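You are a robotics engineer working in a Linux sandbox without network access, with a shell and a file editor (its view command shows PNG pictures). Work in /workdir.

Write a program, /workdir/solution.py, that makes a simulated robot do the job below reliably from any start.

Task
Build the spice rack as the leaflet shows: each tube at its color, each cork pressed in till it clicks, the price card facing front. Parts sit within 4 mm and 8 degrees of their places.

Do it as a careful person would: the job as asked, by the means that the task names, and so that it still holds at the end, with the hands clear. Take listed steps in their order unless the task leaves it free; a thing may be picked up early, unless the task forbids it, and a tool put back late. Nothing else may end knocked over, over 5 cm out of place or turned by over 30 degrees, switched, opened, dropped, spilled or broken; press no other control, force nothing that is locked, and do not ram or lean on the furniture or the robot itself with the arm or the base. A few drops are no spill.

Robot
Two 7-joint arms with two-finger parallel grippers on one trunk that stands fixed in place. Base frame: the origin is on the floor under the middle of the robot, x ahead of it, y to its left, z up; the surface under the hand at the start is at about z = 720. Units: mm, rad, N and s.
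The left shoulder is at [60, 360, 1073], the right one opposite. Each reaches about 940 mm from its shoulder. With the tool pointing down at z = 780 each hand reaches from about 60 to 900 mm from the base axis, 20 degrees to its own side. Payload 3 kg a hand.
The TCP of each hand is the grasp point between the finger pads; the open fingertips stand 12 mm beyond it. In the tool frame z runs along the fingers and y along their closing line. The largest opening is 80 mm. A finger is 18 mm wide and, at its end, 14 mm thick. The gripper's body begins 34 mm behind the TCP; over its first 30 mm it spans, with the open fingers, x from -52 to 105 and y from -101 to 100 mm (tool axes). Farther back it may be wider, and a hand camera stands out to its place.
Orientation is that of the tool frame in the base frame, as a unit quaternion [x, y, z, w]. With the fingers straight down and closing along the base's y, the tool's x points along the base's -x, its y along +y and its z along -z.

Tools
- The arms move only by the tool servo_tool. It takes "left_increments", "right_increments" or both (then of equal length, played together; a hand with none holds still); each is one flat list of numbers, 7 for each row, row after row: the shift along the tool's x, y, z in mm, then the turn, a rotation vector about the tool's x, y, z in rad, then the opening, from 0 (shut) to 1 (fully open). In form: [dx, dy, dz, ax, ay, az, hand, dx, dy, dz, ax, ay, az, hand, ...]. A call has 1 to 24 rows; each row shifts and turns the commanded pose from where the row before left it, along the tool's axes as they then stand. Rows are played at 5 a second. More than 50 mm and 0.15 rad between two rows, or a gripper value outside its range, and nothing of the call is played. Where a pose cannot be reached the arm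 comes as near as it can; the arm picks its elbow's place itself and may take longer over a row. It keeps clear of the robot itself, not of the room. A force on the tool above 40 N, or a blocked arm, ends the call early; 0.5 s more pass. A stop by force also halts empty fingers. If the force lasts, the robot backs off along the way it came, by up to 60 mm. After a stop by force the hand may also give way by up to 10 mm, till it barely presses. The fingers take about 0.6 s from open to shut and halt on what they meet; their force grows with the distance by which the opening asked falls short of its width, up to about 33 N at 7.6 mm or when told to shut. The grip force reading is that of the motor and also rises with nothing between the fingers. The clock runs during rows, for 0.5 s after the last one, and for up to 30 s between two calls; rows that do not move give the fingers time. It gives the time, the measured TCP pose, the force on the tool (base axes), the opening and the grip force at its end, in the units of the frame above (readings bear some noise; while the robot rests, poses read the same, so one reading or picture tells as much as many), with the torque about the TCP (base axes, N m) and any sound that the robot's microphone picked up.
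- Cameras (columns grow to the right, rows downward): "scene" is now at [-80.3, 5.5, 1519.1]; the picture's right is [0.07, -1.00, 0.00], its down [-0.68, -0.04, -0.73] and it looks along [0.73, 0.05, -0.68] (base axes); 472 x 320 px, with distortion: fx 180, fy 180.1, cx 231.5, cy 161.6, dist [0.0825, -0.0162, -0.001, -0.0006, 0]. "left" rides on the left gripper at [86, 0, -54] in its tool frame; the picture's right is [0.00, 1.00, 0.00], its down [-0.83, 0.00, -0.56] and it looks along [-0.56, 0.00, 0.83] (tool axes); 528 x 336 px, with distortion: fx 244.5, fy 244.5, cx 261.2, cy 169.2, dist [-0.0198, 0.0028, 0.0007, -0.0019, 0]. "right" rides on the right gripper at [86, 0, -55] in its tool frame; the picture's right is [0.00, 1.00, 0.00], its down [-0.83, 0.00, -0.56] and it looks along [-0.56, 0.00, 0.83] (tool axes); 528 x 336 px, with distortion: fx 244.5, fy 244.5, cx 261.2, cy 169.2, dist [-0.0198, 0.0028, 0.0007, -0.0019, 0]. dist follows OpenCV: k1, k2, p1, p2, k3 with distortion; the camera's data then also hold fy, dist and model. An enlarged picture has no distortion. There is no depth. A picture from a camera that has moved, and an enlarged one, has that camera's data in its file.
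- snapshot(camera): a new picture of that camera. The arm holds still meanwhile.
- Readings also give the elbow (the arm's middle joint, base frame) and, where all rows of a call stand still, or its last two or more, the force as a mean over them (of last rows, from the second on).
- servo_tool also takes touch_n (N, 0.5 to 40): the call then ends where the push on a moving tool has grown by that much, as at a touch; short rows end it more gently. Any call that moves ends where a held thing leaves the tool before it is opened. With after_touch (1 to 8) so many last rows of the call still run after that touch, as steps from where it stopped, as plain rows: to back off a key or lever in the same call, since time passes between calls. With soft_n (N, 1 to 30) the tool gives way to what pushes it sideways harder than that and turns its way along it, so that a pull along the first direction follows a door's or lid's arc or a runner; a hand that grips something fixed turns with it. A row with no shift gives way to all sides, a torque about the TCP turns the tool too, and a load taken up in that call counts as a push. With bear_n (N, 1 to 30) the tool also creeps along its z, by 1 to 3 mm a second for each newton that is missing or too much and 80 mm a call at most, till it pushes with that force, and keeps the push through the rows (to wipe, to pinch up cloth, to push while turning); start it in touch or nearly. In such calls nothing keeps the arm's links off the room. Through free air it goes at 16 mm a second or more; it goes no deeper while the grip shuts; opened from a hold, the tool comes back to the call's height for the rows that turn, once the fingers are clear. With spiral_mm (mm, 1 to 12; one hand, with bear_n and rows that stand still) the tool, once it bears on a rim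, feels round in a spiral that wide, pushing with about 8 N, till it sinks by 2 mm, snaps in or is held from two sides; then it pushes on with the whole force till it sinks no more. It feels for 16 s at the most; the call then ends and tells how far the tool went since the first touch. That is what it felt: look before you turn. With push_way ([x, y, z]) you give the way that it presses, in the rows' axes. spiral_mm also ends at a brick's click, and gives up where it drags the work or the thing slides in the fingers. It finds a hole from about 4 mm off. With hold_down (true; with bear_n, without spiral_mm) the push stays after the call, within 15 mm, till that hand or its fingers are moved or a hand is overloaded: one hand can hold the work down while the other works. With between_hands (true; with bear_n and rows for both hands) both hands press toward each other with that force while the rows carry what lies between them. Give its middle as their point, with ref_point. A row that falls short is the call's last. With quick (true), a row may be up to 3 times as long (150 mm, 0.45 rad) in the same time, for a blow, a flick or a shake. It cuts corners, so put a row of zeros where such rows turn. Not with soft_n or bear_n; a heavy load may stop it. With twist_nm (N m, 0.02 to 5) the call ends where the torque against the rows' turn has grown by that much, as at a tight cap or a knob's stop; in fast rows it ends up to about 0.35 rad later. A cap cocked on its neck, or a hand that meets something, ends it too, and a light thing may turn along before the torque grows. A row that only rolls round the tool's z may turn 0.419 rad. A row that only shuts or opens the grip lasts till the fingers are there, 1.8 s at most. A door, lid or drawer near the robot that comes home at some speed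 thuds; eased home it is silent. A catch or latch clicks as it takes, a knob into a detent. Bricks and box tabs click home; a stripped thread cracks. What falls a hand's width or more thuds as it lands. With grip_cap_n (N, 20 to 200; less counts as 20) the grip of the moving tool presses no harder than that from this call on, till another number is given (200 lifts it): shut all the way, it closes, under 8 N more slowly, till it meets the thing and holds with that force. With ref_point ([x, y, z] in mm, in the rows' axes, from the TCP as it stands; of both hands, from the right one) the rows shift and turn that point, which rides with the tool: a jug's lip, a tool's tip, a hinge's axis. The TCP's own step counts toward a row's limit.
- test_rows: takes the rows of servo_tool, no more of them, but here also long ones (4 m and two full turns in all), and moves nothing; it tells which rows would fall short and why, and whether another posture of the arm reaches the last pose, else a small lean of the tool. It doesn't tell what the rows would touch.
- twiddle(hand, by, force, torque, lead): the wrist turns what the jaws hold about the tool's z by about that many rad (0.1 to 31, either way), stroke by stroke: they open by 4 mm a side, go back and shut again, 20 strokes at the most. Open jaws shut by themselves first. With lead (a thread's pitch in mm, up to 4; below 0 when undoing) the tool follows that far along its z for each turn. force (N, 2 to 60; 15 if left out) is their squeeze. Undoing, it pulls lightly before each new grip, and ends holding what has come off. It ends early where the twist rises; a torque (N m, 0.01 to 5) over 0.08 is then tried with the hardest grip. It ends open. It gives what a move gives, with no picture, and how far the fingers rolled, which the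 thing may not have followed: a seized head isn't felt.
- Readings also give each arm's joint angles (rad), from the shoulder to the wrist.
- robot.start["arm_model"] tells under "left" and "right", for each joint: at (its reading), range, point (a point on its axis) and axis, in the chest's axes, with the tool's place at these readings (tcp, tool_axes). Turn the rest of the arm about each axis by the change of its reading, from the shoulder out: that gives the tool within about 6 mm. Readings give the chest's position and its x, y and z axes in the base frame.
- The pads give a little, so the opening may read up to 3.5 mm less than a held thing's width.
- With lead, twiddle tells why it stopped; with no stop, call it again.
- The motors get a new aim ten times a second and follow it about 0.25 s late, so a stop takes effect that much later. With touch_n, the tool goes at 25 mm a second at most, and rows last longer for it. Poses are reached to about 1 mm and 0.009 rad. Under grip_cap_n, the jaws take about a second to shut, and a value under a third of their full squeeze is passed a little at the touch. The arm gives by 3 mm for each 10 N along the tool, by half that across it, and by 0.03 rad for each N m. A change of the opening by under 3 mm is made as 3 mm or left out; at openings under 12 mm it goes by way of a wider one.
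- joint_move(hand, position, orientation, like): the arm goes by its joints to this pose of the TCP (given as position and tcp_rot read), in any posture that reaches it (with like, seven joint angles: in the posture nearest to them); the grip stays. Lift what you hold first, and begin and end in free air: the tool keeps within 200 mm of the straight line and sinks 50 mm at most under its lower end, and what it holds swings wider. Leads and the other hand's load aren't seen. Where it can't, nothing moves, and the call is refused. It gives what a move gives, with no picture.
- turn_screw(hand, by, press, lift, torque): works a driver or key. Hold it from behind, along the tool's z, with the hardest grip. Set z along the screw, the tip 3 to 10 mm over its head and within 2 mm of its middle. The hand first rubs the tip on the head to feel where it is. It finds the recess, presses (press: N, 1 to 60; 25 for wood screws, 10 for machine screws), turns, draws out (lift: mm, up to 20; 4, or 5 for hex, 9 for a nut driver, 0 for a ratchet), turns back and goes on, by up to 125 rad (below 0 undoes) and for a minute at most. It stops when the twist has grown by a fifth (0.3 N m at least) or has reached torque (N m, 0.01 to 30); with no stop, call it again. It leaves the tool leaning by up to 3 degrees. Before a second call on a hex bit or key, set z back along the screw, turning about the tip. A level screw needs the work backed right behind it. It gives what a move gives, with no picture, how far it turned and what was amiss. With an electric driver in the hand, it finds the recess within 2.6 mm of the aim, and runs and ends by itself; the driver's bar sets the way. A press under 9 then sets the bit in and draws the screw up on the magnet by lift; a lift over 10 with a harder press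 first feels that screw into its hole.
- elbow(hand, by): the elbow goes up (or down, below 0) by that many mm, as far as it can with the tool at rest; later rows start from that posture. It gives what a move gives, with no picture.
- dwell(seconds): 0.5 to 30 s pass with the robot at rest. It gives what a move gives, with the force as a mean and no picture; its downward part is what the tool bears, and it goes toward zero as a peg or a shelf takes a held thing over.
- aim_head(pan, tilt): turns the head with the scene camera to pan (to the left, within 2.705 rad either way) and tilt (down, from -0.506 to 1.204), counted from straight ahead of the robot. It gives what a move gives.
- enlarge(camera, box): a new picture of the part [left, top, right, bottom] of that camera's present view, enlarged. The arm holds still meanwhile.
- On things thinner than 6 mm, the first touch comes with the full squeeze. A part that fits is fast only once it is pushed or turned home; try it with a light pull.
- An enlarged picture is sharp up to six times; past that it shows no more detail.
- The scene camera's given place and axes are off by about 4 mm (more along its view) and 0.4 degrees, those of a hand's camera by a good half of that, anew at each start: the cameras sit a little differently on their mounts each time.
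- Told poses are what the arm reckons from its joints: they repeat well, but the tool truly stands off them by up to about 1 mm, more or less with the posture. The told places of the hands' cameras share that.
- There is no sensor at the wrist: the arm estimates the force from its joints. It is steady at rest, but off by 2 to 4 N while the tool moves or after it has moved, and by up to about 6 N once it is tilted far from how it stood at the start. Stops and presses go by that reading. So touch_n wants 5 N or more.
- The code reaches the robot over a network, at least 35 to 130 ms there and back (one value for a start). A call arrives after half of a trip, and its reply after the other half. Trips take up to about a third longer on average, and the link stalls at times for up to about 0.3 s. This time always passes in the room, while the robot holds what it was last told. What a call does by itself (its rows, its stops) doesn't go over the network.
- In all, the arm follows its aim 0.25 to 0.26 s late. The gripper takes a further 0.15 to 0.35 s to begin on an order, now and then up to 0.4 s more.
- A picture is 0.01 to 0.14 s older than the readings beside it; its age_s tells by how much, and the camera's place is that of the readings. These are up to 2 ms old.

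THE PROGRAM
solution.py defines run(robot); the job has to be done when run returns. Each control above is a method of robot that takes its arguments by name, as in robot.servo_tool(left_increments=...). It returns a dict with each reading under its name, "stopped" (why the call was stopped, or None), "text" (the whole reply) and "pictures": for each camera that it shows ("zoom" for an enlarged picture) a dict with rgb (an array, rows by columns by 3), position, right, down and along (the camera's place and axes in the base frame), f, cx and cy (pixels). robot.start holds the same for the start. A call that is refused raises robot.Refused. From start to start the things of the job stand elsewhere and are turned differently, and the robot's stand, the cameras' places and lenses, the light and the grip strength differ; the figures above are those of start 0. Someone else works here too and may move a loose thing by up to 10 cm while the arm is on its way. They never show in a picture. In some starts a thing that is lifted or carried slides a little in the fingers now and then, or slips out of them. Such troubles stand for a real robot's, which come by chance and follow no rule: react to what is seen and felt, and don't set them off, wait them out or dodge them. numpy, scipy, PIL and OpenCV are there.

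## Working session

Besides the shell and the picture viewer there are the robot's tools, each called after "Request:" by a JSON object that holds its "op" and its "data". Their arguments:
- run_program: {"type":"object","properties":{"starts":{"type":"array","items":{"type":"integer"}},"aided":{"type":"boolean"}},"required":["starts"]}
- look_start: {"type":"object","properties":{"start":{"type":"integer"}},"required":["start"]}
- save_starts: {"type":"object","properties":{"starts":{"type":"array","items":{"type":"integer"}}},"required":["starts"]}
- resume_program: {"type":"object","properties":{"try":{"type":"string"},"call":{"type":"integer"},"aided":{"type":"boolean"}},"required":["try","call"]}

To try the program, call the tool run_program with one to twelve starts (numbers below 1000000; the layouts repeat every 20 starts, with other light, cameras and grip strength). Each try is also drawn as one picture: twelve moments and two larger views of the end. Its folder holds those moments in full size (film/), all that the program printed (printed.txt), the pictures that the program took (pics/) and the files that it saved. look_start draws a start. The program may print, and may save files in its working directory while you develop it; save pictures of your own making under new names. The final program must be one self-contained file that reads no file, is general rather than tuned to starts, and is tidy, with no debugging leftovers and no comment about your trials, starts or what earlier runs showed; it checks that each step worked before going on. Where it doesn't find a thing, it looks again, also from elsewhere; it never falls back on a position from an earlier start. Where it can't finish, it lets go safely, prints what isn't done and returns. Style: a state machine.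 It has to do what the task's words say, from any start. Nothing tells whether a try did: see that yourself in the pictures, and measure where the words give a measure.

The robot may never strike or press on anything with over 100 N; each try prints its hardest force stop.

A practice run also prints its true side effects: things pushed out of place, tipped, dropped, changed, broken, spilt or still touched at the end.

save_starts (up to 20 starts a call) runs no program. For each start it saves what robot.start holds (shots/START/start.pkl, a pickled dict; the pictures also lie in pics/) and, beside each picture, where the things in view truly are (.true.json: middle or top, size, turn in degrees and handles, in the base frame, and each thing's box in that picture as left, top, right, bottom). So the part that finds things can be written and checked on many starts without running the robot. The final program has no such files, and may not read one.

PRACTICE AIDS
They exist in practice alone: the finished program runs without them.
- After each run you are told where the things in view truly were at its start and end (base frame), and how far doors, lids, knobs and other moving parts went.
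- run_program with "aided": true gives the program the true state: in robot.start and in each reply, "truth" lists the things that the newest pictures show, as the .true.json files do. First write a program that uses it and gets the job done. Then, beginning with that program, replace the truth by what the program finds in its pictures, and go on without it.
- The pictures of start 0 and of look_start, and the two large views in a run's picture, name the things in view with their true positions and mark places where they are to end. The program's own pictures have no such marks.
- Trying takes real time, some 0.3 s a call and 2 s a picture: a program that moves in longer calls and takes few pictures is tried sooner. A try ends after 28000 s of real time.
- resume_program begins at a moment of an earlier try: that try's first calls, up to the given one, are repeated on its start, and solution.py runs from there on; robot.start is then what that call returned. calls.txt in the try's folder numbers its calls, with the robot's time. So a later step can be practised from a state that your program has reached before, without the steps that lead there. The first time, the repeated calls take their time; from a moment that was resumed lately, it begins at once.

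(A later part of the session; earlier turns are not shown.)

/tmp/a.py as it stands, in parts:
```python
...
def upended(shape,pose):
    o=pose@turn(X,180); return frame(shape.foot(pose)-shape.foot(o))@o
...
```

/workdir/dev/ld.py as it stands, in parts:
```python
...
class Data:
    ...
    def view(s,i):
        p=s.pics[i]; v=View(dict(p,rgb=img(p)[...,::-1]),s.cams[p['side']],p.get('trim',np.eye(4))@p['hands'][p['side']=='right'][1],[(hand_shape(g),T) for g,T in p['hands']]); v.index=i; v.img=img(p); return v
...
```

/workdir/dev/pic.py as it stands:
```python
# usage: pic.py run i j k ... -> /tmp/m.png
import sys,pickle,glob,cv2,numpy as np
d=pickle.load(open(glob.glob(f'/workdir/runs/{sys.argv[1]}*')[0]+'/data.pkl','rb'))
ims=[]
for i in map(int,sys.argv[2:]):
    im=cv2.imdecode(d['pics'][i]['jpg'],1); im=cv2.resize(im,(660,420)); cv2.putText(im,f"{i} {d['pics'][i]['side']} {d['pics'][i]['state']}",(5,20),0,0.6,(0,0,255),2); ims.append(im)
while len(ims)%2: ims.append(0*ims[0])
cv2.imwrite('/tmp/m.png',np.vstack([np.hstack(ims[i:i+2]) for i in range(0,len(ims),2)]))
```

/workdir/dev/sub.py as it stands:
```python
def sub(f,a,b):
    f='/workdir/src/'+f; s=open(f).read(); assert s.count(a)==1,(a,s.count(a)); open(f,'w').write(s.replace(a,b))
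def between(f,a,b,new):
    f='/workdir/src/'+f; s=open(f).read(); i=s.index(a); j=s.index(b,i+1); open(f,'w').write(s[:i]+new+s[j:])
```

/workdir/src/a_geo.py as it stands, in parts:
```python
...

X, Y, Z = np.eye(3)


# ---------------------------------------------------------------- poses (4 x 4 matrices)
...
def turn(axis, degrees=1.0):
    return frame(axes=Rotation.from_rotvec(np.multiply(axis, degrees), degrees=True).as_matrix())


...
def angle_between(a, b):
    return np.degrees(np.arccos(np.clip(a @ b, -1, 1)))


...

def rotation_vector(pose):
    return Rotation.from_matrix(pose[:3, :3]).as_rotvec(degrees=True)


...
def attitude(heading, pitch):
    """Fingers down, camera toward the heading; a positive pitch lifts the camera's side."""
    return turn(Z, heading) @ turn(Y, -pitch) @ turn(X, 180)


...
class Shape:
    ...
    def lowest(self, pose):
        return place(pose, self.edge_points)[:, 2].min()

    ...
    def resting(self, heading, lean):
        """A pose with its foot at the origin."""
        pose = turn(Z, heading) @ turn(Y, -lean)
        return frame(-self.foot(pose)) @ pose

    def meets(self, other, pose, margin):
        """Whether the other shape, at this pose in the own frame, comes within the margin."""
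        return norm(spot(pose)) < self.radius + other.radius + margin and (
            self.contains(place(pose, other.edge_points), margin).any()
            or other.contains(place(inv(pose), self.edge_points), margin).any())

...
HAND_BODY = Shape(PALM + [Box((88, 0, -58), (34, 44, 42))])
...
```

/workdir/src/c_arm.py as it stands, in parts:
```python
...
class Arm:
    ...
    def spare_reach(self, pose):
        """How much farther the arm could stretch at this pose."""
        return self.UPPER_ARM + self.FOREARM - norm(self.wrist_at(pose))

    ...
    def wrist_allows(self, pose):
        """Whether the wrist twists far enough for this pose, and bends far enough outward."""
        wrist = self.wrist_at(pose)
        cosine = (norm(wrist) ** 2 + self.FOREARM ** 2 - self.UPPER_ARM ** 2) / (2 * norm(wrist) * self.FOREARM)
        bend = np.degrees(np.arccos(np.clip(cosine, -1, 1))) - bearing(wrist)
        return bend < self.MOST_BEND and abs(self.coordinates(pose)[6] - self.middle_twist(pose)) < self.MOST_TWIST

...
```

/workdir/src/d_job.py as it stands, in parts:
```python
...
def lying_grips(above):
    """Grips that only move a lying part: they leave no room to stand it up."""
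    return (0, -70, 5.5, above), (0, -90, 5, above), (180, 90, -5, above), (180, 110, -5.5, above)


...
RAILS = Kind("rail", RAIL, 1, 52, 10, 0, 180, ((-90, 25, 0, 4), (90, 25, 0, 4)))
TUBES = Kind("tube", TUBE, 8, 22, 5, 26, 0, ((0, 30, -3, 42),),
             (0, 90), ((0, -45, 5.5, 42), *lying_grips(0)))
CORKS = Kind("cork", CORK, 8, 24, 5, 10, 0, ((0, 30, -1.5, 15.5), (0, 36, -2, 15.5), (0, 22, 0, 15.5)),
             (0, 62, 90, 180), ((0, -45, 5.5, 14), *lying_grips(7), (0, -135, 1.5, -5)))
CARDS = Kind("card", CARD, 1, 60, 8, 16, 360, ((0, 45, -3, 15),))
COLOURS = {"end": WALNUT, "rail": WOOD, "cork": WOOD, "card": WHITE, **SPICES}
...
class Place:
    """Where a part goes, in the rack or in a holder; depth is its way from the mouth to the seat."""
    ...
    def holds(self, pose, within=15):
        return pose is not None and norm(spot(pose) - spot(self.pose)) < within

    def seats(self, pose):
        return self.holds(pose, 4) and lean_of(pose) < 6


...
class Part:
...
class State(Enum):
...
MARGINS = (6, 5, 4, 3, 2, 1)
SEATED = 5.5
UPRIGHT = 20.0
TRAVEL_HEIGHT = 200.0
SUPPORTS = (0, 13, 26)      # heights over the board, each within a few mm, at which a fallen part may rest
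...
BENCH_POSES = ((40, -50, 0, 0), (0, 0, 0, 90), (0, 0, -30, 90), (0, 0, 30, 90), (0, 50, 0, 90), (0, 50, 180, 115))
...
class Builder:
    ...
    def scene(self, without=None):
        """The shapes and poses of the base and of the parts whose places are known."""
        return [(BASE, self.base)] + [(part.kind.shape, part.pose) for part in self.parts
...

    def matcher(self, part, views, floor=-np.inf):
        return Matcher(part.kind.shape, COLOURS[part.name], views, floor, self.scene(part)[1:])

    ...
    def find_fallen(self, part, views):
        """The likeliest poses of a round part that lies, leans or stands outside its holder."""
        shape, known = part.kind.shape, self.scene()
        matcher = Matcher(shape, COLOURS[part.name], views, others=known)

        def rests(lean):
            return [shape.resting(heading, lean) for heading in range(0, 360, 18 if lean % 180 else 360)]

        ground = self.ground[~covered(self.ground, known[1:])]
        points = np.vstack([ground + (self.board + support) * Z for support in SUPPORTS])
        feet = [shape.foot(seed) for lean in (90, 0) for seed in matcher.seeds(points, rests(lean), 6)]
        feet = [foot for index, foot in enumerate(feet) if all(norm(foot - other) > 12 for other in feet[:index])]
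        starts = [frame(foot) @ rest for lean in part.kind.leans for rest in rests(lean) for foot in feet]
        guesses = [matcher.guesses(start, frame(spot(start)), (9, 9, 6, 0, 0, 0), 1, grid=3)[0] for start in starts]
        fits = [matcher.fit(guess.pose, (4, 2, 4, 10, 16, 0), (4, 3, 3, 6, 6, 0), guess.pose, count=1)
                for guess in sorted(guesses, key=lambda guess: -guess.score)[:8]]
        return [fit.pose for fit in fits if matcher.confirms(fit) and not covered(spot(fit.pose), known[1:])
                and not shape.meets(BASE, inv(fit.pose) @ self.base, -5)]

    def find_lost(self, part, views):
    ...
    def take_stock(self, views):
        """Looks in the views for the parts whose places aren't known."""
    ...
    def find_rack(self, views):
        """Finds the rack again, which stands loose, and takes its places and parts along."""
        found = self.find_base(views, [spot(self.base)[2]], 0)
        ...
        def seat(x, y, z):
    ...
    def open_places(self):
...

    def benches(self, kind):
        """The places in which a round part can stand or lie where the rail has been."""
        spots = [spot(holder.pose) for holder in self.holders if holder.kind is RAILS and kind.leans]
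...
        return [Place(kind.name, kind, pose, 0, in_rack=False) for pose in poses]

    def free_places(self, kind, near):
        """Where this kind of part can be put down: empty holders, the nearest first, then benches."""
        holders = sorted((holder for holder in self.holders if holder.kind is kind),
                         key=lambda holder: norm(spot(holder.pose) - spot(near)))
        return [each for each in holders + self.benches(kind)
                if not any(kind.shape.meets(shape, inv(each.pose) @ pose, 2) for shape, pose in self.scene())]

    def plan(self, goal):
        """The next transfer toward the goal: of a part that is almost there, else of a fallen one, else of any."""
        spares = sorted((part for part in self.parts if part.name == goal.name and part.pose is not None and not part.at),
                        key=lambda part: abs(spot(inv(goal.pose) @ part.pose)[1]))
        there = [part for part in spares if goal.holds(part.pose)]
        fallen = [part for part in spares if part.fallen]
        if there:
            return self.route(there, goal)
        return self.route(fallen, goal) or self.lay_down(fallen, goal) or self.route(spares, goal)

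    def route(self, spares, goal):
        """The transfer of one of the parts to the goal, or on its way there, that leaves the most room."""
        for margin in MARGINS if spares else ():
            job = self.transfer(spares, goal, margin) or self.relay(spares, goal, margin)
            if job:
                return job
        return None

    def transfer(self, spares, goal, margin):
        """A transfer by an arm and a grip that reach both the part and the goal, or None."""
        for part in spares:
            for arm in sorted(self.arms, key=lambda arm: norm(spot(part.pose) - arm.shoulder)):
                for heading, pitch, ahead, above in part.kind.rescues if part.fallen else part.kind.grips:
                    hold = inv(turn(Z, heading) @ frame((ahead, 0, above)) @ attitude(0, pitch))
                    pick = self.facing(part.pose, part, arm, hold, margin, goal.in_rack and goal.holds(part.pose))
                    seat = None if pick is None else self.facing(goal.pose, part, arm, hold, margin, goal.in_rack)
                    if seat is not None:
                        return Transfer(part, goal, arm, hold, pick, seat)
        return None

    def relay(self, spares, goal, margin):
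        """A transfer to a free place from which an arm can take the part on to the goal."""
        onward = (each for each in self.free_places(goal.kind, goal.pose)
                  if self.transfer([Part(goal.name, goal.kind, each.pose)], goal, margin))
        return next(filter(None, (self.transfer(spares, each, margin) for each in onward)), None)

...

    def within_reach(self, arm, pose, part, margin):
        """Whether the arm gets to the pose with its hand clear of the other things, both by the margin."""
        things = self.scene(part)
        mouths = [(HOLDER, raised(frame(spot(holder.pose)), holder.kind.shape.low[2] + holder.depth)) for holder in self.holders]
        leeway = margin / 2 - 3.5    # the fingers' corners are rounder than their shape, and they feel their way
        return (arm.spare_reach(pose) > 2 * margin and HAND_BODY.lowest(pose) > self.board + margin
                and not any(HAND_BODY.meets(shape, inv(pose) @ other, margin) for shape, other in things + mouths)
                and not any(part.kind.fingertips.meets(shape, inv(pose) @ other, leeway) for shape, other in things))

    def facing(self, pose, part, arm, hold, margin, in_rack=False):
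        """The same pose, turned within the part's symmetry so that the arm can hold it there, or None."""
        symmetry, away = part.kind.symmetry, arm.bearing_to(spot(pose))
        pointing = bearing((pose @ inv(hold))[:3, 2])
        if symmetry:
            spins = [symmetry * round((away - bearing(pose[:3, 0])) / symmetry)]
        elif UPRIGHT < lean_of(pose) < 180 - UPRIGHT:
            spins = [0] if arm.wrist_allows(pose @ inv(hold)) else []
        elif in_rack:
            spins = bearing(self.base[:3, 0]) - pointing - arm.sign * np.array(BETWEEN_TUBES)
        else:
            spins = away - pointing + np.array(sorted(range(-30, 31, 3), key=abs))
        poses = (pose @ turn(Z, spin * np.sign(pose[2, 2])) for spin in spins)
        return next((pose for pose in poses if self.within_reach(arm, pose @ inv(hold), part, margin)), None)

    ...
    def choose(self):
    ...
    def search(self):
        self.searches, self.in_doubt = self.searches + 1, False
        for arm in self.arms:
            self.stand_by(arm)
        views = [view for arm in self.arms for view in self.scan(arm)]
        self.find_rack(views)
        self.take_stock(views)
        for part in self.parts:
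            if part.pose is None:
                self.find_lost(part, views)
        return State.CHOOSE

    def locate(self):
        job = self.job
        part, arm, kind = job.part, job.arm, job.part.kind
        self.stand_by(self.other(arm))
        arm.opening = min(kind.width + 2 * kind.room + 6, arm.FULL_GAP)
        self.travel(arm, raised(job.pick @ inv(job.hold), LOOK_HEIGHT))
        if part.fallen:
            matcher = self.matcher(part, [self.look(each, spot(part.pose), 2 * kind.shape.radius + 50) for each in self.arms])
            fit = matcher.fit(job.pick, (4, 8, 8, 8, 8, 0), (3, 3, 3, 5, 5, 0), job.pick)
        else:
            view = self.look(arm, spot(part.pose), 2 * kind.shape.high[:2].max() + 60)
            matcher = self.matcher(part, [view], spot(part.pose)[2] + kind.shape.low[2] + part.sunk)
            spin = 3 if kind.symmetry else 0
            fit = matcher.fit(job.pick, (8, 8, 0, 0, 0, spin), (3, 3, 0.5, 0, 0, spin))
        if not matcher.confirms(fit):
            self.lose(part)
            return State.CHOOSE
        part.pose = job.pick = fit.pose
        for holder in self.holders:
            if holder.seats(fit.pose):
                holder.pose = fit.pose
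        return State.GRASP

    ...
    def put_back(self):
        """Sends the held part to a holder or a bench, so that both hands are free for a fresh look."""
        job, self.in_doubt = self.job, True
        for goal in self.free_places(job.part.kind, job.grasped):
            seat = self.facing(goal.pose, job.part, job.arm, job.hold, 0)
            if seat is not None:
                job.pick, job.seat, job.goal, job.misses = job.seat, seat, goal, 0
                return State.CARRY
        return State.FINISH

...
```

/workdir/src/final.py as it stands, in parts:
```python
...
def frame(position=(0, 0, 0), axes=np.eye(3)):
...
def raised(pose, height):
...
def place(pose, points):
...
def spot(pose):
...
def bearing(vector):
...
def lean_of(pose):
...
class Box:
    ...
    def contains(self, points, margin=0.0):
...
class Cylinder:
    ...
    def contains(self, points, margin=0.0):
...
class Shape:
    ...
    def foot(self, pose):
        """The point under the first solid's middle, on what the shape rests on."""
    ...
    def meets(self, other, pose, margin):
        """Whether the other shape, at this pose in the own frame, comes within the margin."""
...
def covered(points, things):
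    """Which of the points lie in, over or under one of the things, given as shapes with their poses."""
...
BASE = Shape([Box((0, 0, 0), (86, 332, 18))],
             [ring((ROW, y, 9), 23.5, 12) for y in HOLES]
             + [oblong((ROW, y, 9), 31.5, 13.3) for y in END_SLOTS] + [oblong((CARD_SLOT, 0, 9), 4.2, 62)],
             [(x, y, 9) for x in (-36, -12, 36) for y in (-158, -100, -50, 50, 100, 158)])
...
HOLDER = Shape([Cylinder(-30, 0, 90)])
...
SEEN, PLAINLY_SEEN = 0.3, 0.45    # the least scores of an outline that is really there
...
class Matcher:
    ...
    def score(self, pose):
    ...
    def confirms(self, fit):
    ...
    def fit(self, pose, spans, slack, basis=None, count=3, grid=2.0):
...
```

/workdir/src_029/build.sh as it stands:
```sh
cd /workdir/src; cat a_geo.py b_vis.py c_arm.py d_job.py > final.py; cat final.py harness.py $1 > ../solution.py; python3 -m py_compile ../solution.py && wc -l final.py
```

```bash
cd /workdir; cat > /tmp/e.py <<'EOF'
exec(open('dev/sub.py').read())
sub('d_job.py','''        return [fit.pose for fit in fits if matcher.confirms(fit) and not covered(spot(fit.pose), known[1:])
                and not shape.meets(BASE, inv(fit.pose) @ self.base, -5)]
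''','''        return [fit.pose for fit in fits if matcher.confirms(fit) and self.supports(shape.foot(fit.pose))
                and not covered(spot(fit.pose), known[1:])]
''')
sub('d_job.py','''    def matcher(self, part''','''    def holder_tops(self):
        return [(HOLDER, frame(place(each.pose, (each.kind.shape.low[2] + each.depth) * Z))) for each in self.holders]

    def supports(self, foot):
        """Whether something is under this point for a part to rest on: the base, the board or a holder."""
        if BASE.contains(place(inv(self.base), foot) * (1, 1, 0)):
            return abs(place(inv(self.base), foot)[2] - BASE.high[2]) < 5
        tops = [spot(pose)[2] for shape, pose in self.holder_tops() if covered(foot, [(shape, pose)])]
        return self.board - 3.5 < foot[2] < max(tops, default=self.board) + 5

    def matcher(self, part''')
sub('d_job.py','''        mouths = [(HOLDER, raised(frame(spot(holder.pose)), holder.kind.shape.low[2] + holder.depth)) for holder in self.holders]
''','')
sub('d_job.py','things + mouths)','things + self.holder_tops())')
EOF
python3 /tmp/e.py; sh src/build.sh x_res.py; cat > dev/t23.py <<'EOF'
__name__='x'
exec(open('dev/t6.py').read())
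def run(name,cases):
    D=Data(name); b.base=D.base; b.ground=np.array([(x, y, 0) for x in np.arange(610, 935, 4.) for y in np.arange(-375, 515, 4.)])
    for first,pn in cases:
        views=[D.view(i) for i in range(first,first+8)]
        f=next(f for f in D.fits if f['views']==list(range(first,first+8)) and f['shape'] in('TUBE','CORK') and f['others'] and f['others'][0][0]=='BASE' and f['colour']==COLOURS[pn])
        b.scene=lambda without=None:[(globals()[n],p) for n,p in f['others'] if n!='CORK' or any(h.seats(p) for h in b.holders+b.places)]
        part=Part(pn,CORKS if pn=='cork' else TUBES); t=time.time()
        poses=b.find_fallen(part,views); m=b.matcher(part,views)
        res=sorted([(m.score(p),p) for p in poses],key=lambda x:-x[0])
        tr=[(t['centre'],t['tilt']) for t in D.pics[first+7]['truth'] if pn in t['name']][:4]
        print(first,pn,tr,f"{time.time()-t:.0f}s",*[f"\n    {s:.2f} {spot(p)} lean {lean_of(p):.0f} head {bearing(p[:3,2]):.0f}" for s,p in res[:8]],flush=True)
run('036_start29',[(i,'cork') for i in map(int,sys.argv[1:])])
EOF
python3 dev/t23.py 1 19 37 54; python3 dev/pic.py 036_start29 44 45 46 47
```

```text
1452 final.py
1 cork [([747.0, -155.0, 744.0], 0), ([747.0, -207.0, 744.0], 0), ([747.0, -259.0, 744.0], 0), ([747.0, -311.0, 744.0], 0)] 27s 
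    0.44 [778.22  39.42 760.47] lean 9 head 35 
    0.42 [780.17  40.   760.16] lean 4 head 133
19 cork [([824.0, 190.0, 837.0], 0), ([747.0, -154.0, 751.0], 62), ([747.0, -259.0, 744.0], 0), ([747.0, -311.0, 744.0], 0)] 25s 
    0.69 [ 746.7  -153.4   751.48] lean 60 head 127 
    0.68 [ 746.66 -153.43  751.5 ] lean 60 head 125 
    0.67 [ 746.68 -153.42  751.31] lean 61 head 126 
    0.67 [ 746.69 -153.42  751.27] lean 61 head 126 
    0.55 [779.06  39.99 760.23] lean 4 head 40 
    0.46 [ 746.15 -152.87  746.02] lean 7 head 95 
    0.46 [ 746.15 -152.88  745.91] lean 7 head 95 
    0.41 [ 745.59 -151.21  754.64] lean 173 head -145
37 cork [([824.0, 190.0, 837.0], 0), ([747.0, -154.0, 751.0], 62), ([704.0, -90.0, 741.0], 180), ([747.0, -311.0, 744.0], 0)] 29s 
    0.66 [703.82 -89.97 741.51] lean 177 head -8 
    0.66 [703.81 -89.99 741.43] lean 177 head -2 
    0.65 [ 746.79 -153.34  750.9 ] lean 62 head 126 
    0.65 [ 746.8  -153.33  750.53] lean 60 head 126 
    0.53 [ 744.35 -150.52  749.2 ] lean 7 head -8 
    0.43 [ 745.74 -151.33  755.4 ] lean 169 head 159
54 cork [([824.0, 190.0, 837.0], 0), ([747.0, -154.0, 751.0], 62), ([826.0, 121.0, 847.0], 180), ([747.0, -311.0, 744.0], 0)] 25s 
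    0.73 [ 746.7  -153.33  750.77] lean 61 head 127 
    0.72 [ 746.68 -153.35  750.68] lean 61 head 127 
    0.71 [ 746.68 -153.36  750.65] lean 61 head 126 
    0.55 [780.71  40.67 760.49] lean 5 head -179 
    0.55 [779.85  39.68 760.26] lean 4 head 89 
    0.49 [ 746.42 -153.09  745.82] lean 10 head 119 
    0.48 [ 746.04 -153.02  745.75] lean 10 head 101 
    0.43 [ 745.79 -151.77  753.59] lean 170 head -83
```

View /tmp/m.png

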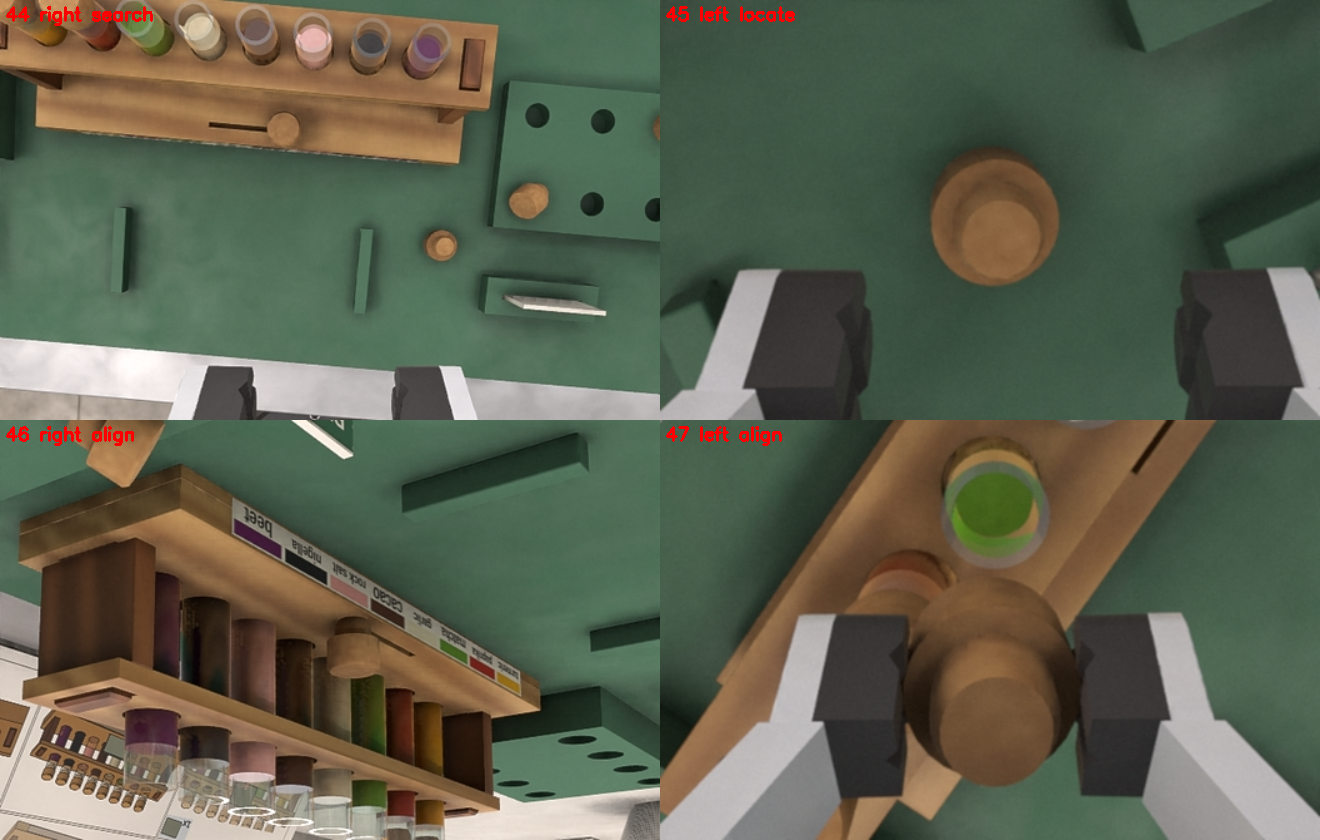

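```bash
cd /workdir; cat > /tmp/e.py <<'EOF'
exec(open('dev/sub.py').read())
between('d_job.py','    def benches','    def transfer','''    def benches(self, kind):
        """The free places in which a round part can stand or lie where the rail has been."""
        spots = [spot(holder.pose) for holder in self.holders if holder.kind is RAILS and kind.leans]
        poses = [frame((x + ahead, y + aside, self.board)) @ kind.shape.resting(heading, lean)
                 for x, y, _ in spots for ahead, aside, heading, lean in BENCH_POSES]
        return self.vacant(Place(kind.name, kind, pose, 0, in_rack=False) for pose in poses)

    def free_holders(self, kind, near):
        free = self.vacant(holder for holder in self.holders if holder.kind is kind)
        return sorted(free, key=lambda holder: norm(spot(holder.pose) - spot(near)))

    def vacant(self, places):
        return [each for each in places
                if not any(each.kind.shape.meets(shape, inv(each.pose) @ pose, 2) for shape, pose in self.scene())]

    def plan(self, goal):
        """The next transfer toward the goal: of a part that is almost there, else of a stray, else of any."""
        spares = sorted((part for part in self.parts if part.name == goal.name and part.pose is not None and not part.at),
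                        key=lambda part: abs(spot(inv(goal.pose) @ part.pose)[1]))
        there = [part for part in spares if goal.holds(part.pose)]
        strays = [part for part in spares if self.astray(part)]
        holders, benches = self.free_holders(goal.kind, goal.pose), self.benches(goal.kind)
        if there:
            return self.route(there, goal, holders)
        return (self.route(strays, goal, holders + benches) or self.lay_down(strays, benches)
                or self.route(spares, goal, holders) or self.route(spares, goal, benches))

    def route(self, parts, goal, stops):
        """The transfer of one of the parts that leaves most room: to the goal, or to a stop on the way."""
        for margin in MARGINS if parts else ():
            onward = (stop for stop in stops if self.transfer([Part(goal.name, goal.kind, stop.pose)], goal, margin))
            for target in itertools.chain([goal], onward):
                job = self.transfer(parts, target, margin)
                if job:
                    return job
        return None

    def lay_down(self, parts, benches):
        """A transfer of a fallen part to any of the benches, from where it is easier to take."""
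        fallen = [part for part in parts if part.fallen]
        return next(filter(None, (self.transfer(fallen, bench, margin) for margin in MARGINS[::2] for bench in benches)), None)

''')
between('d_job.py','    def relay','    def within_reach','')
sub('d_job.py','for goal in self.free_places(job.part.kind, job.grasped):','for goal in self.free_holders(job.part.kind, job.grasped) + self.benches(job.part.kind):')
sub('d_job.py','''    def benches(self, kind):''','''    def astray(self, part):
        """Whether the part is known to be neither in the rack nor in a holder."""
        return part.pose is not None and not part.at and not any(holder.seats(part.pose) for holder in self.holders)

    def benches(self, kind):''')
sub('d_job.py','''        self.find_rack(views)
        self.take_stock(views)''','''        for part in filter(self.astray, self.parts):
            part.pose = None
        self.find_rack(views)
        self.take_stock(views)''')
sub('d_job.py','''    return (0, -70, 5.5, above), (0, -90, 5, above), (180, 90, -5, above), (180, 110, -5.5, above)
''','''    return tuple((90 - 90 * side, -side * pitch, 5.5 * side, above) for side in (1, -1) for pitch in (70, 90, 112))
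''')
sub('d_job.py','(0, 22, 0, 15.5)),','(0, 22, 0, 15.5), (0, 50, -3.5, 14)),')
sub('d_job.py','(0, -135, 1.5, -5))','(0, -135, 1.5, -5), (0, -165, 0, -3))')
sub('d_job.py','''            fit = matcher.fit(job.pick, (4, 8, 8, 8, 8, 0), (3, 3, 3, 5, 5, 0), job.pick)
''','''            fit, other_way = (matcher.fit(pose, (4, 8, 8, 8, 8, 0), (3, 3, 3, 5, 5, 0), pose)
                              for pose in (job.pick, kind.shape.upended(job.pick)))
            if other_way.score > max(fit.score + 0.1, PLAINLY_SEEN):
                part.pose = other_way.pose
                return State.CHOOSE
''')
sub('a_geo.py','''    def meets(self, other, pose, margin):''','''    def upended(self, pose):
        """The pose end for end, on the same foot."""
        other = pose @ turn(X, 180)
        return frame(self.foot(pose) - self.foot(other)) @ other

    def meets(self, other, pose, margin):''')
EOF
python3 /tmp/e.py; sh src/build.sh x_res.py; python3 dev/t6.py > /tmp/plan_new.txt;  diff <(cut -c1-130 /tmp/plan_old.txt | sed 's/ [0-9.]*s$//') <(cut -c1-130 /tmp/plan_new.txt| sed 's/ [0-9.]*s$//')
cat > dev/t24.py <<'EOF'
src=open('dev/t6.py').read().split("if __name__")[0]
import sys,collections,numpy as np
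def setup(done):
    g={}; exec(src,g); b=g['b']
    while len(b.open_places())>20-done:
        b.choose(); j=b.job; j.part.pose,j.part.at=j.seat,j.goal if j.goal.in_rack else None
    return g,b
def play(done,foot,h,lean):
    g,b=setup(done); globals().update({k:v for k,v in g.items() if k not in('b','r','play','setup')})
    b.choose(); part=b.job.part; part.pose=frame(foot)@part.kind.shape.resting(h-180,lean); part.sunk=0; steps=[]; t=time.time()
    try:
        while True:
            s=b.choose()
            if s is not State.LOCATE: break
            j=b.job
            if j.part is part: steps.append(f"{j.arm.side[0]}{angle_between(-Z,j.hold[:3,2]):.0f}"+('R' if j.goal.in_rack else 'B' if j.goal.depth==0 else 'H')+f"@{20-len(b.open_places())}")
            j.part.pose,j.part.at=j.seat,j.goal if j.goal.in_rack else None
            if 100<lean_of(j.seat)<150: j.part.pose=raised(j.seat@turn(Y,25),-2)
    except Trouble as e: s='stuck'
    print(done,foot,f"lean {lean} head {h:.0f}",steps,s,f"{time.time()-t:.0f}s",flush=True)
for c in eval(sys.argv[1]): play(*c)
EOF
timeout 500 python3 dev/t24.py "[(11,(779,39,747),0,0),(14,(779,-40,747),0,0),(12,(745,-151,738),127,61),(13,(704,-90,729),0,180),(13,(768,-144,742),27,90),(11,(737,-110,729),0,180),(14,(740,-30,729),0,0),(14,(785,-20,747),90,90),(14,(785,-112,729),0,90)]"
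```

```text
1466 final.py
15,18c15,17
< cork   right [ 747. -207.  744.] -> [ 747. -155.  744.] pitch 30 reach 166 150 body 8 6 fingers 5 15
< cork   left  [ 747. -155.  744.] -> [824. 121. 837.] pitch 36 reach 26 86 body 6 12 fingers 15 3
< cork   right [ 812. -207.  744.] -> [824.  87. 837.] pitch 36 reach 113 13 body 8 15 fingers 5 2
< cork   right [ 747. -259.  744.] -> [824.  53. 837.] pitch 30 reach 176 18 body 12 15 fingers 6 2
---
> cork   right [ 747. -259.  744.] -> [824. 121. 837.] pitch 50 reach 185 13 body 6 10 fingers 1 3
> cork   right [ 747. -207.  744.] -> [824.  87. 837.] pitch 36 reach 173 13 body 6 15 fingers 15 2
> cork   right [ 812. -207.  744.] -> [824.  53. 837.] pitch 30 reach 106 18 body 9 15 fingers 6 2
11 (779, 39, 747) lean 0 head 0 ['l36R@11'] State.INSPECT 1s
14 (779, -40, 747) lean 0 head 0 ['r36R@14'] State.INSPECT 0s
12 (745, -151, 738) lean 61 head 127 [] stuck 16s
13 (704, -90, 729) lean 180 head 0 ['l135B@13', 'l70B@13', 'l45R@13'] State.INSPECT 9s
13 (768, -144, 742) lean 90 head 27 ['r90B@13', 'l45R@13'] State.INSPECT 1s
11 (737, -110, 729) lean 180 head 0 [] stuck 129s
14 (740, -30, 729) lean 0 head 0 ['r36R@14'] State.INSPECT 0s
14 (785, -20, 747) lean 90 head 90 [] stuck 10s
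14 (785, -112, 729) lean 90 head 0 [] stuck 12s
```

```bash
cd /workdir; cat > /tmp/e.py <<'EOF'
exec(open('dev/sub.py').read())
sub('d_job.py','(0, 22, 0, 15.5), (0, 50, -3.5, 14)),','(0, 22, 0, 15.5)),')
sub('d_job.py','''        fits = [matcher.fit(guess.pose, (4, 2, 4, 10, 16, 0), (4, 3, 3, 6, 6, 0), guess.pose, count=1)
                for guess in sorted(guesses, key=lambda guess: -guess.score)[:8]]
''','''        fits = []
        for guess in sorted(guesses, key=lambda guess: -guess.score)[:8]:
            tilt = 6 * lies(guess.pose)
            fits.append(matcher.fit(guess.pose, (4, 2, 4, 2 * tilt, 3 * tilt, 0), (4, 3, 3, tilt, tilt, 0), guess.pose, count=1))
''')
sub('d_job.py','elif UPRIGHT < lean_of(pose) < 180 - UPRIGHT:','elif lies(pose):')
sub('d_job.py','UPRIGHT = 20.0\n','')
sub('a_geo.py','''def rotation_vector''','''def lies(pose):
    return UPRIGHT < lean_of(pose) < 180 - UPRIGHT


def rotation_vector''')
sub('a_geo.py','X, Y, Z = np.eye(3)\n','X, Y, Z = np.eye(3)\nUPRIGHT = 20.0    # the most that a part leans which still counts as standing\n')
EOF
python3 /tmp/e.py; sh src/build.sh x_res.py; cat > dev/t25.py <<'EOF'
exec(open('dev/t24.py').read().split("for c in eval")[0])
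for done,foot,h,lean in eval(sys.argv[1]):
    g,b=setup(done); globals().update({k:v for k,v in g.items() if k not in('b','r','play','setup')})
    b.choose(); part=b.job.part; part.pose=frame(foot)@part.kind.shape.resting(h-180,lean); part.sunk=0
    print(done,foot,h,lean,spot(part.pose))
    for arm in b.arms:
        for gr in part.kind.rescues:
            heading,pitch,ahead,above=gr
            T=part.pose@turn(Z,heading)@frame((ahead,0,above))@attitude(0,pitch)
            hit=lambda S,m,th:[spot(o).round().tolist() for s,o in th if S.meets(s,inv(T)@o,m)]
            if arm.spare_reach(T)>-20: print(' ',arm.side,gr,spot(T).round(),'reach',round(arm.spare_reach(T)),'wrist',arm.wrist_allows(T),'low',round(HAND_BODY.lowest(T)-b.board),'body',hit(HAND_BODY,1,b.scene(part)),len(hit(HAND_BODY,1,b.holder_tops())),'fing',hit(part.kind.fingertips,-3,b.scene(part)))
EOF
python3 dev/t25.py "[(12,(745,-151,738),127,61),(14,(785,-20,747),90,90),(14,(785,-112,729),0,90)]"
```

```text
1472 final.py
12 (745, -151, 738) 127 61 [ 747.37 -154.14  751.08]
  left (0, -45, 5.5, 14) [ 742. -146.  763.] reach -3 wrist True low 61 body [[824.0, -82.0, 772.0], [824.0, 70.0, 801.0]] 0 fing []
  right (0, -45, 5.5, 14) [ 742. -146.  763.] reach 99 wrist True low 61 body [[824.0, -82.0, 772.0], [824.0, 70.0, 801.0]] 0 fing []
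  right (0, -70, 5.5, 7) [ 745. -151.  759.] reach 70 wrist True low 50 body [[824.0, -82.0, 772.0], [824.0, 70.0, 801.0]] 0 fing []
  right (0, -90, 5.5, 7) [ 745. -151.  759.] reach 39 wrist True low 12 body [[824.0, 70.0, 801.0], [812.0, -207.0, 744.0], [812.0, -259.0, 744.0]] 2 fing []
  right (0, -112, 5.5, 7) [ 745. -151.  759.] reach -3 wrist True low -28 body [[812.0, -207.0, 744.0], [812.0, -259.0, 744.0]] 5 fing []
  right (180, 70, -5.5, 7) [ 745. -151.  759.] reach 70 wrist True low 61 body [[824.0, -82.0, 772.0], [824.0, 70.0, 801.0]] 0 fing []
  right (180, 90, -5.5, 7) [ 745. -151.  759.] reach 39 wrist True low 45 body [[824.0, 70.0, 801.0]] 0 fing []
  right (180, 112, -5.5, 7) [ 745. -151.  759.] reach -3 wrist True low 19 body [[812.0, -207.0, 744.0]] 0 fing []
14 (785, -20, 747) 90 90 [785.  -24.5 759.1]
  left (0, -45, 5.5, 14) [785. -11. 765.] reach 25 wrist False low 31 body [[824.0, 70.0, 801.0], [824.0, 87.0, 785.0], [824.0, 53.0, 785.0], [824.0, 19.0, 785.0]] 0 fing [[824.0, -15.0, 785.0]]
  left (0, -70, 5.5, 7) [785. -18. 765.] reach 8 wrist False low 61 body [[824.0, 70.0, 801.0], [824.0, 53.0, 785.0], [824.0, 19.0, 785.0], [824.0, -15.0, 785.0]] 0 fing [[824.0, -15.0, 785.0]]
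  left (0, -90, 5.5, 7) [785. -18. 765.] reach -17 wrist False low 70 body [[824.0, 70.0, 801.0], [824.0, 19.0, 785.0], [824.0, -15.0, 785.0], [824.0, -49.0, 785.0]] 0 fing [[824.0, -15.0, 785.0]]
  left (180, 70, -5.5, 7) [785. -18. 765.] reach 8 wrist True low 34 body [[824.0, 70.0, 801.0], [824.0, 53.0, 785.0], [824.0, 19.0, 785.0], [824.0, -15.0, 785.0]] 0 fing [[824.0, -15.0, 785.0]]
  left (180, 90, -5.5, 7) [785. -18. 765.] reach -17 wrist True low 70 body [[824.0, 70.0, 801.0], [824.0, 19.0, 785.0], [824.0, -15.0, 785.0], [824.0, -49.0, 785.0]] 0 fing [[824.0, -15.0, 785.0]]
  right (0, -90, 5.5, 7) [785. -18. 765.] reach -2 wrist True low 70 body [[824.0, 70.0, 801.0], [824.0, 19.0, 785.0], [824.0, -15.0, 785.0], [824.0, -49.0, 785.0]] 0 fing [[824.0, -15.0, 785.0]]
  right (0, -112, 5.5, 7) [785. -18. 765.] reach 23 wrist True low 31 body [[824.0, 70.0, 801.0], [824.0, -15.0, 785.0], [824.0, -49.0, 785.0]] 0 fing [[824.0, -15.0, 785.0]]
  right (180, 90, -5.5, 7) [785. -18. 765.] reach -2 wrist False low 70 body [[824.0, 70.0, 801.0], [824.0, 19.0, 785.0], [824.0, -15.0, 785.0], [824.0, -49.0, 785.0]] 0 fing [[824.0, -15.0, 785.0]]
  right (180, 112, -5.5, 7) [785. -18. 765.] reach 23 wrist False low 59 body [[824.0, -82.0, 772.0], [824.0, 70.0, 801.0], [824.0, -15.0, 785.0], [824.0, -49.0, 785.0]] 0 fing [[824.0, -15.0, 785.0]]
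  right (0, -135, 1.5, -5) [785. -30. 761.] reach 36 wrist True low -16 body [[824.0, -82.0, 772.0], [824.0, 70.0, 801.0], [824.0, -49.0, 785.0]] 2 fing [[824.0, -15.0, 785.0]]
  right (0, -165, 0, -3) [785. -28. 759.] reach 22 wrist True low -62 body [[812.0, 70.0, 738.0], [824.0, -82.0, 772.0], [824.0, 70.0, 801.0], [824.0, -49.0, 785.0]] 0 fing [[824.0, -15.0, 785.0]]
14 (785, -112, 729) 0 90 [ 780.5 -112.   741.1]
  left (0, -112, 5.5, 7) [ 788. -112.  747.] reach -18 wrist True low 13 body [[824.0, 70.0, 801.0]] 1 fing [[812.0, 70.0, 738.0]]
  left (180, 112, -5.5, 7) [ 788. -112.  747.] reach -18 wrist True low 41 body [] 0 fing [[812.0, 70.0, 738.0]]
  left (0, -135, 1.5, -5) [ 776. -112.  743.] reach 17 wrist True low -34 body [] 1 fing [[812.0, 70.0, 738.0]]
  left (0, -165, 0, -3) [ 778. -112.  741.] reach 19 wrist True low -80 body [[667.0, -175.0, 754.0]] 4 fing [[812.0, 70.0, 738.0]]
  right (0, -90, 5.5, 7) [ 788. -112.  747.] reach 28 wrist True low 52 body [[824.0, -82.0, 772.0], [824.0, 70.0, 801.0], [824.0, -15.0, 785.0], [824.0, -49.0, 785.0]] 0 fing [[812.0, 70.0, 738.0]]
  right (0, -112, 5.5, 7) [ 788. -112.  747.] reach 84 wrist True low 13 body [[824.0, 70.0, 801.0]] 1 fing [[812.0, 70.0, 738.0]]
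  right (180, 90, -5.5, 7) [ 788. -112.  747.] reach 28 wrist True low 52 body [[824.0, -82.0, 772.0], [824.0, 70.0, 801.0], [824.0, -15.0, 785.0], [824.0, -49.0, 785.0]] 0 fing [[812.0, 70.0, 738.0]]
  right (180, 112, -5.5, 7) [ 788. -112.  747.] reach 84 wrist True low 41 body [] 0 fing [[812.0, 70.0, 738.0]]
  right (0, -135, 1.5, -5) [ 776. -112.  743.] reach 117 wrist True low -34 body [] 1 fing [[812.0, 70.0, 738.0]]
  right (0, -165, 0, -3) [ 778. -112.  741.] reach 115 wrist True low -80 body [[667.0, -175.0, 754.0]] 4 fing [[812.0, 70.0, 738.0]]
```

```bash
cd /workdir; ls; wc -l src/*.py; cat src/build.sh; ls runs | tail -20
```

```text
__pycache__
dev
mont.py
pics
res.json
runs
shots
solution.py
src
src_029
start0
   276 src/a_geo.py
   277 src/b_vis.py
   180 src/c_arm.py
   739 src/d_job.py
  1472 src/final.py
   105 src/harness.py
     1 src/stop_survey.py
    32 src/x_drop.py
     4 src/x_j.py
     9 src/x_probe.py
    43 src/x_res.py
    34 src/x_scen.py
  3172 total
cd /workdir/src; cat a_geo.py b_vis.py c_arm.py d_job.py > final.py; cat final.py harness.py $1 > ../solution.py; python3 -m py_compile ../solution.py && wc -l final.py
027_start1
028_start1
029_start18
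029_start19
029_start20
029_start24
029_start25
029_start26
030_start27
030_start28
030_start29
030_start30
030_start31
030_start32
031_start28
032_start28
033_start29
034_start29
035_start29
036_start29
```

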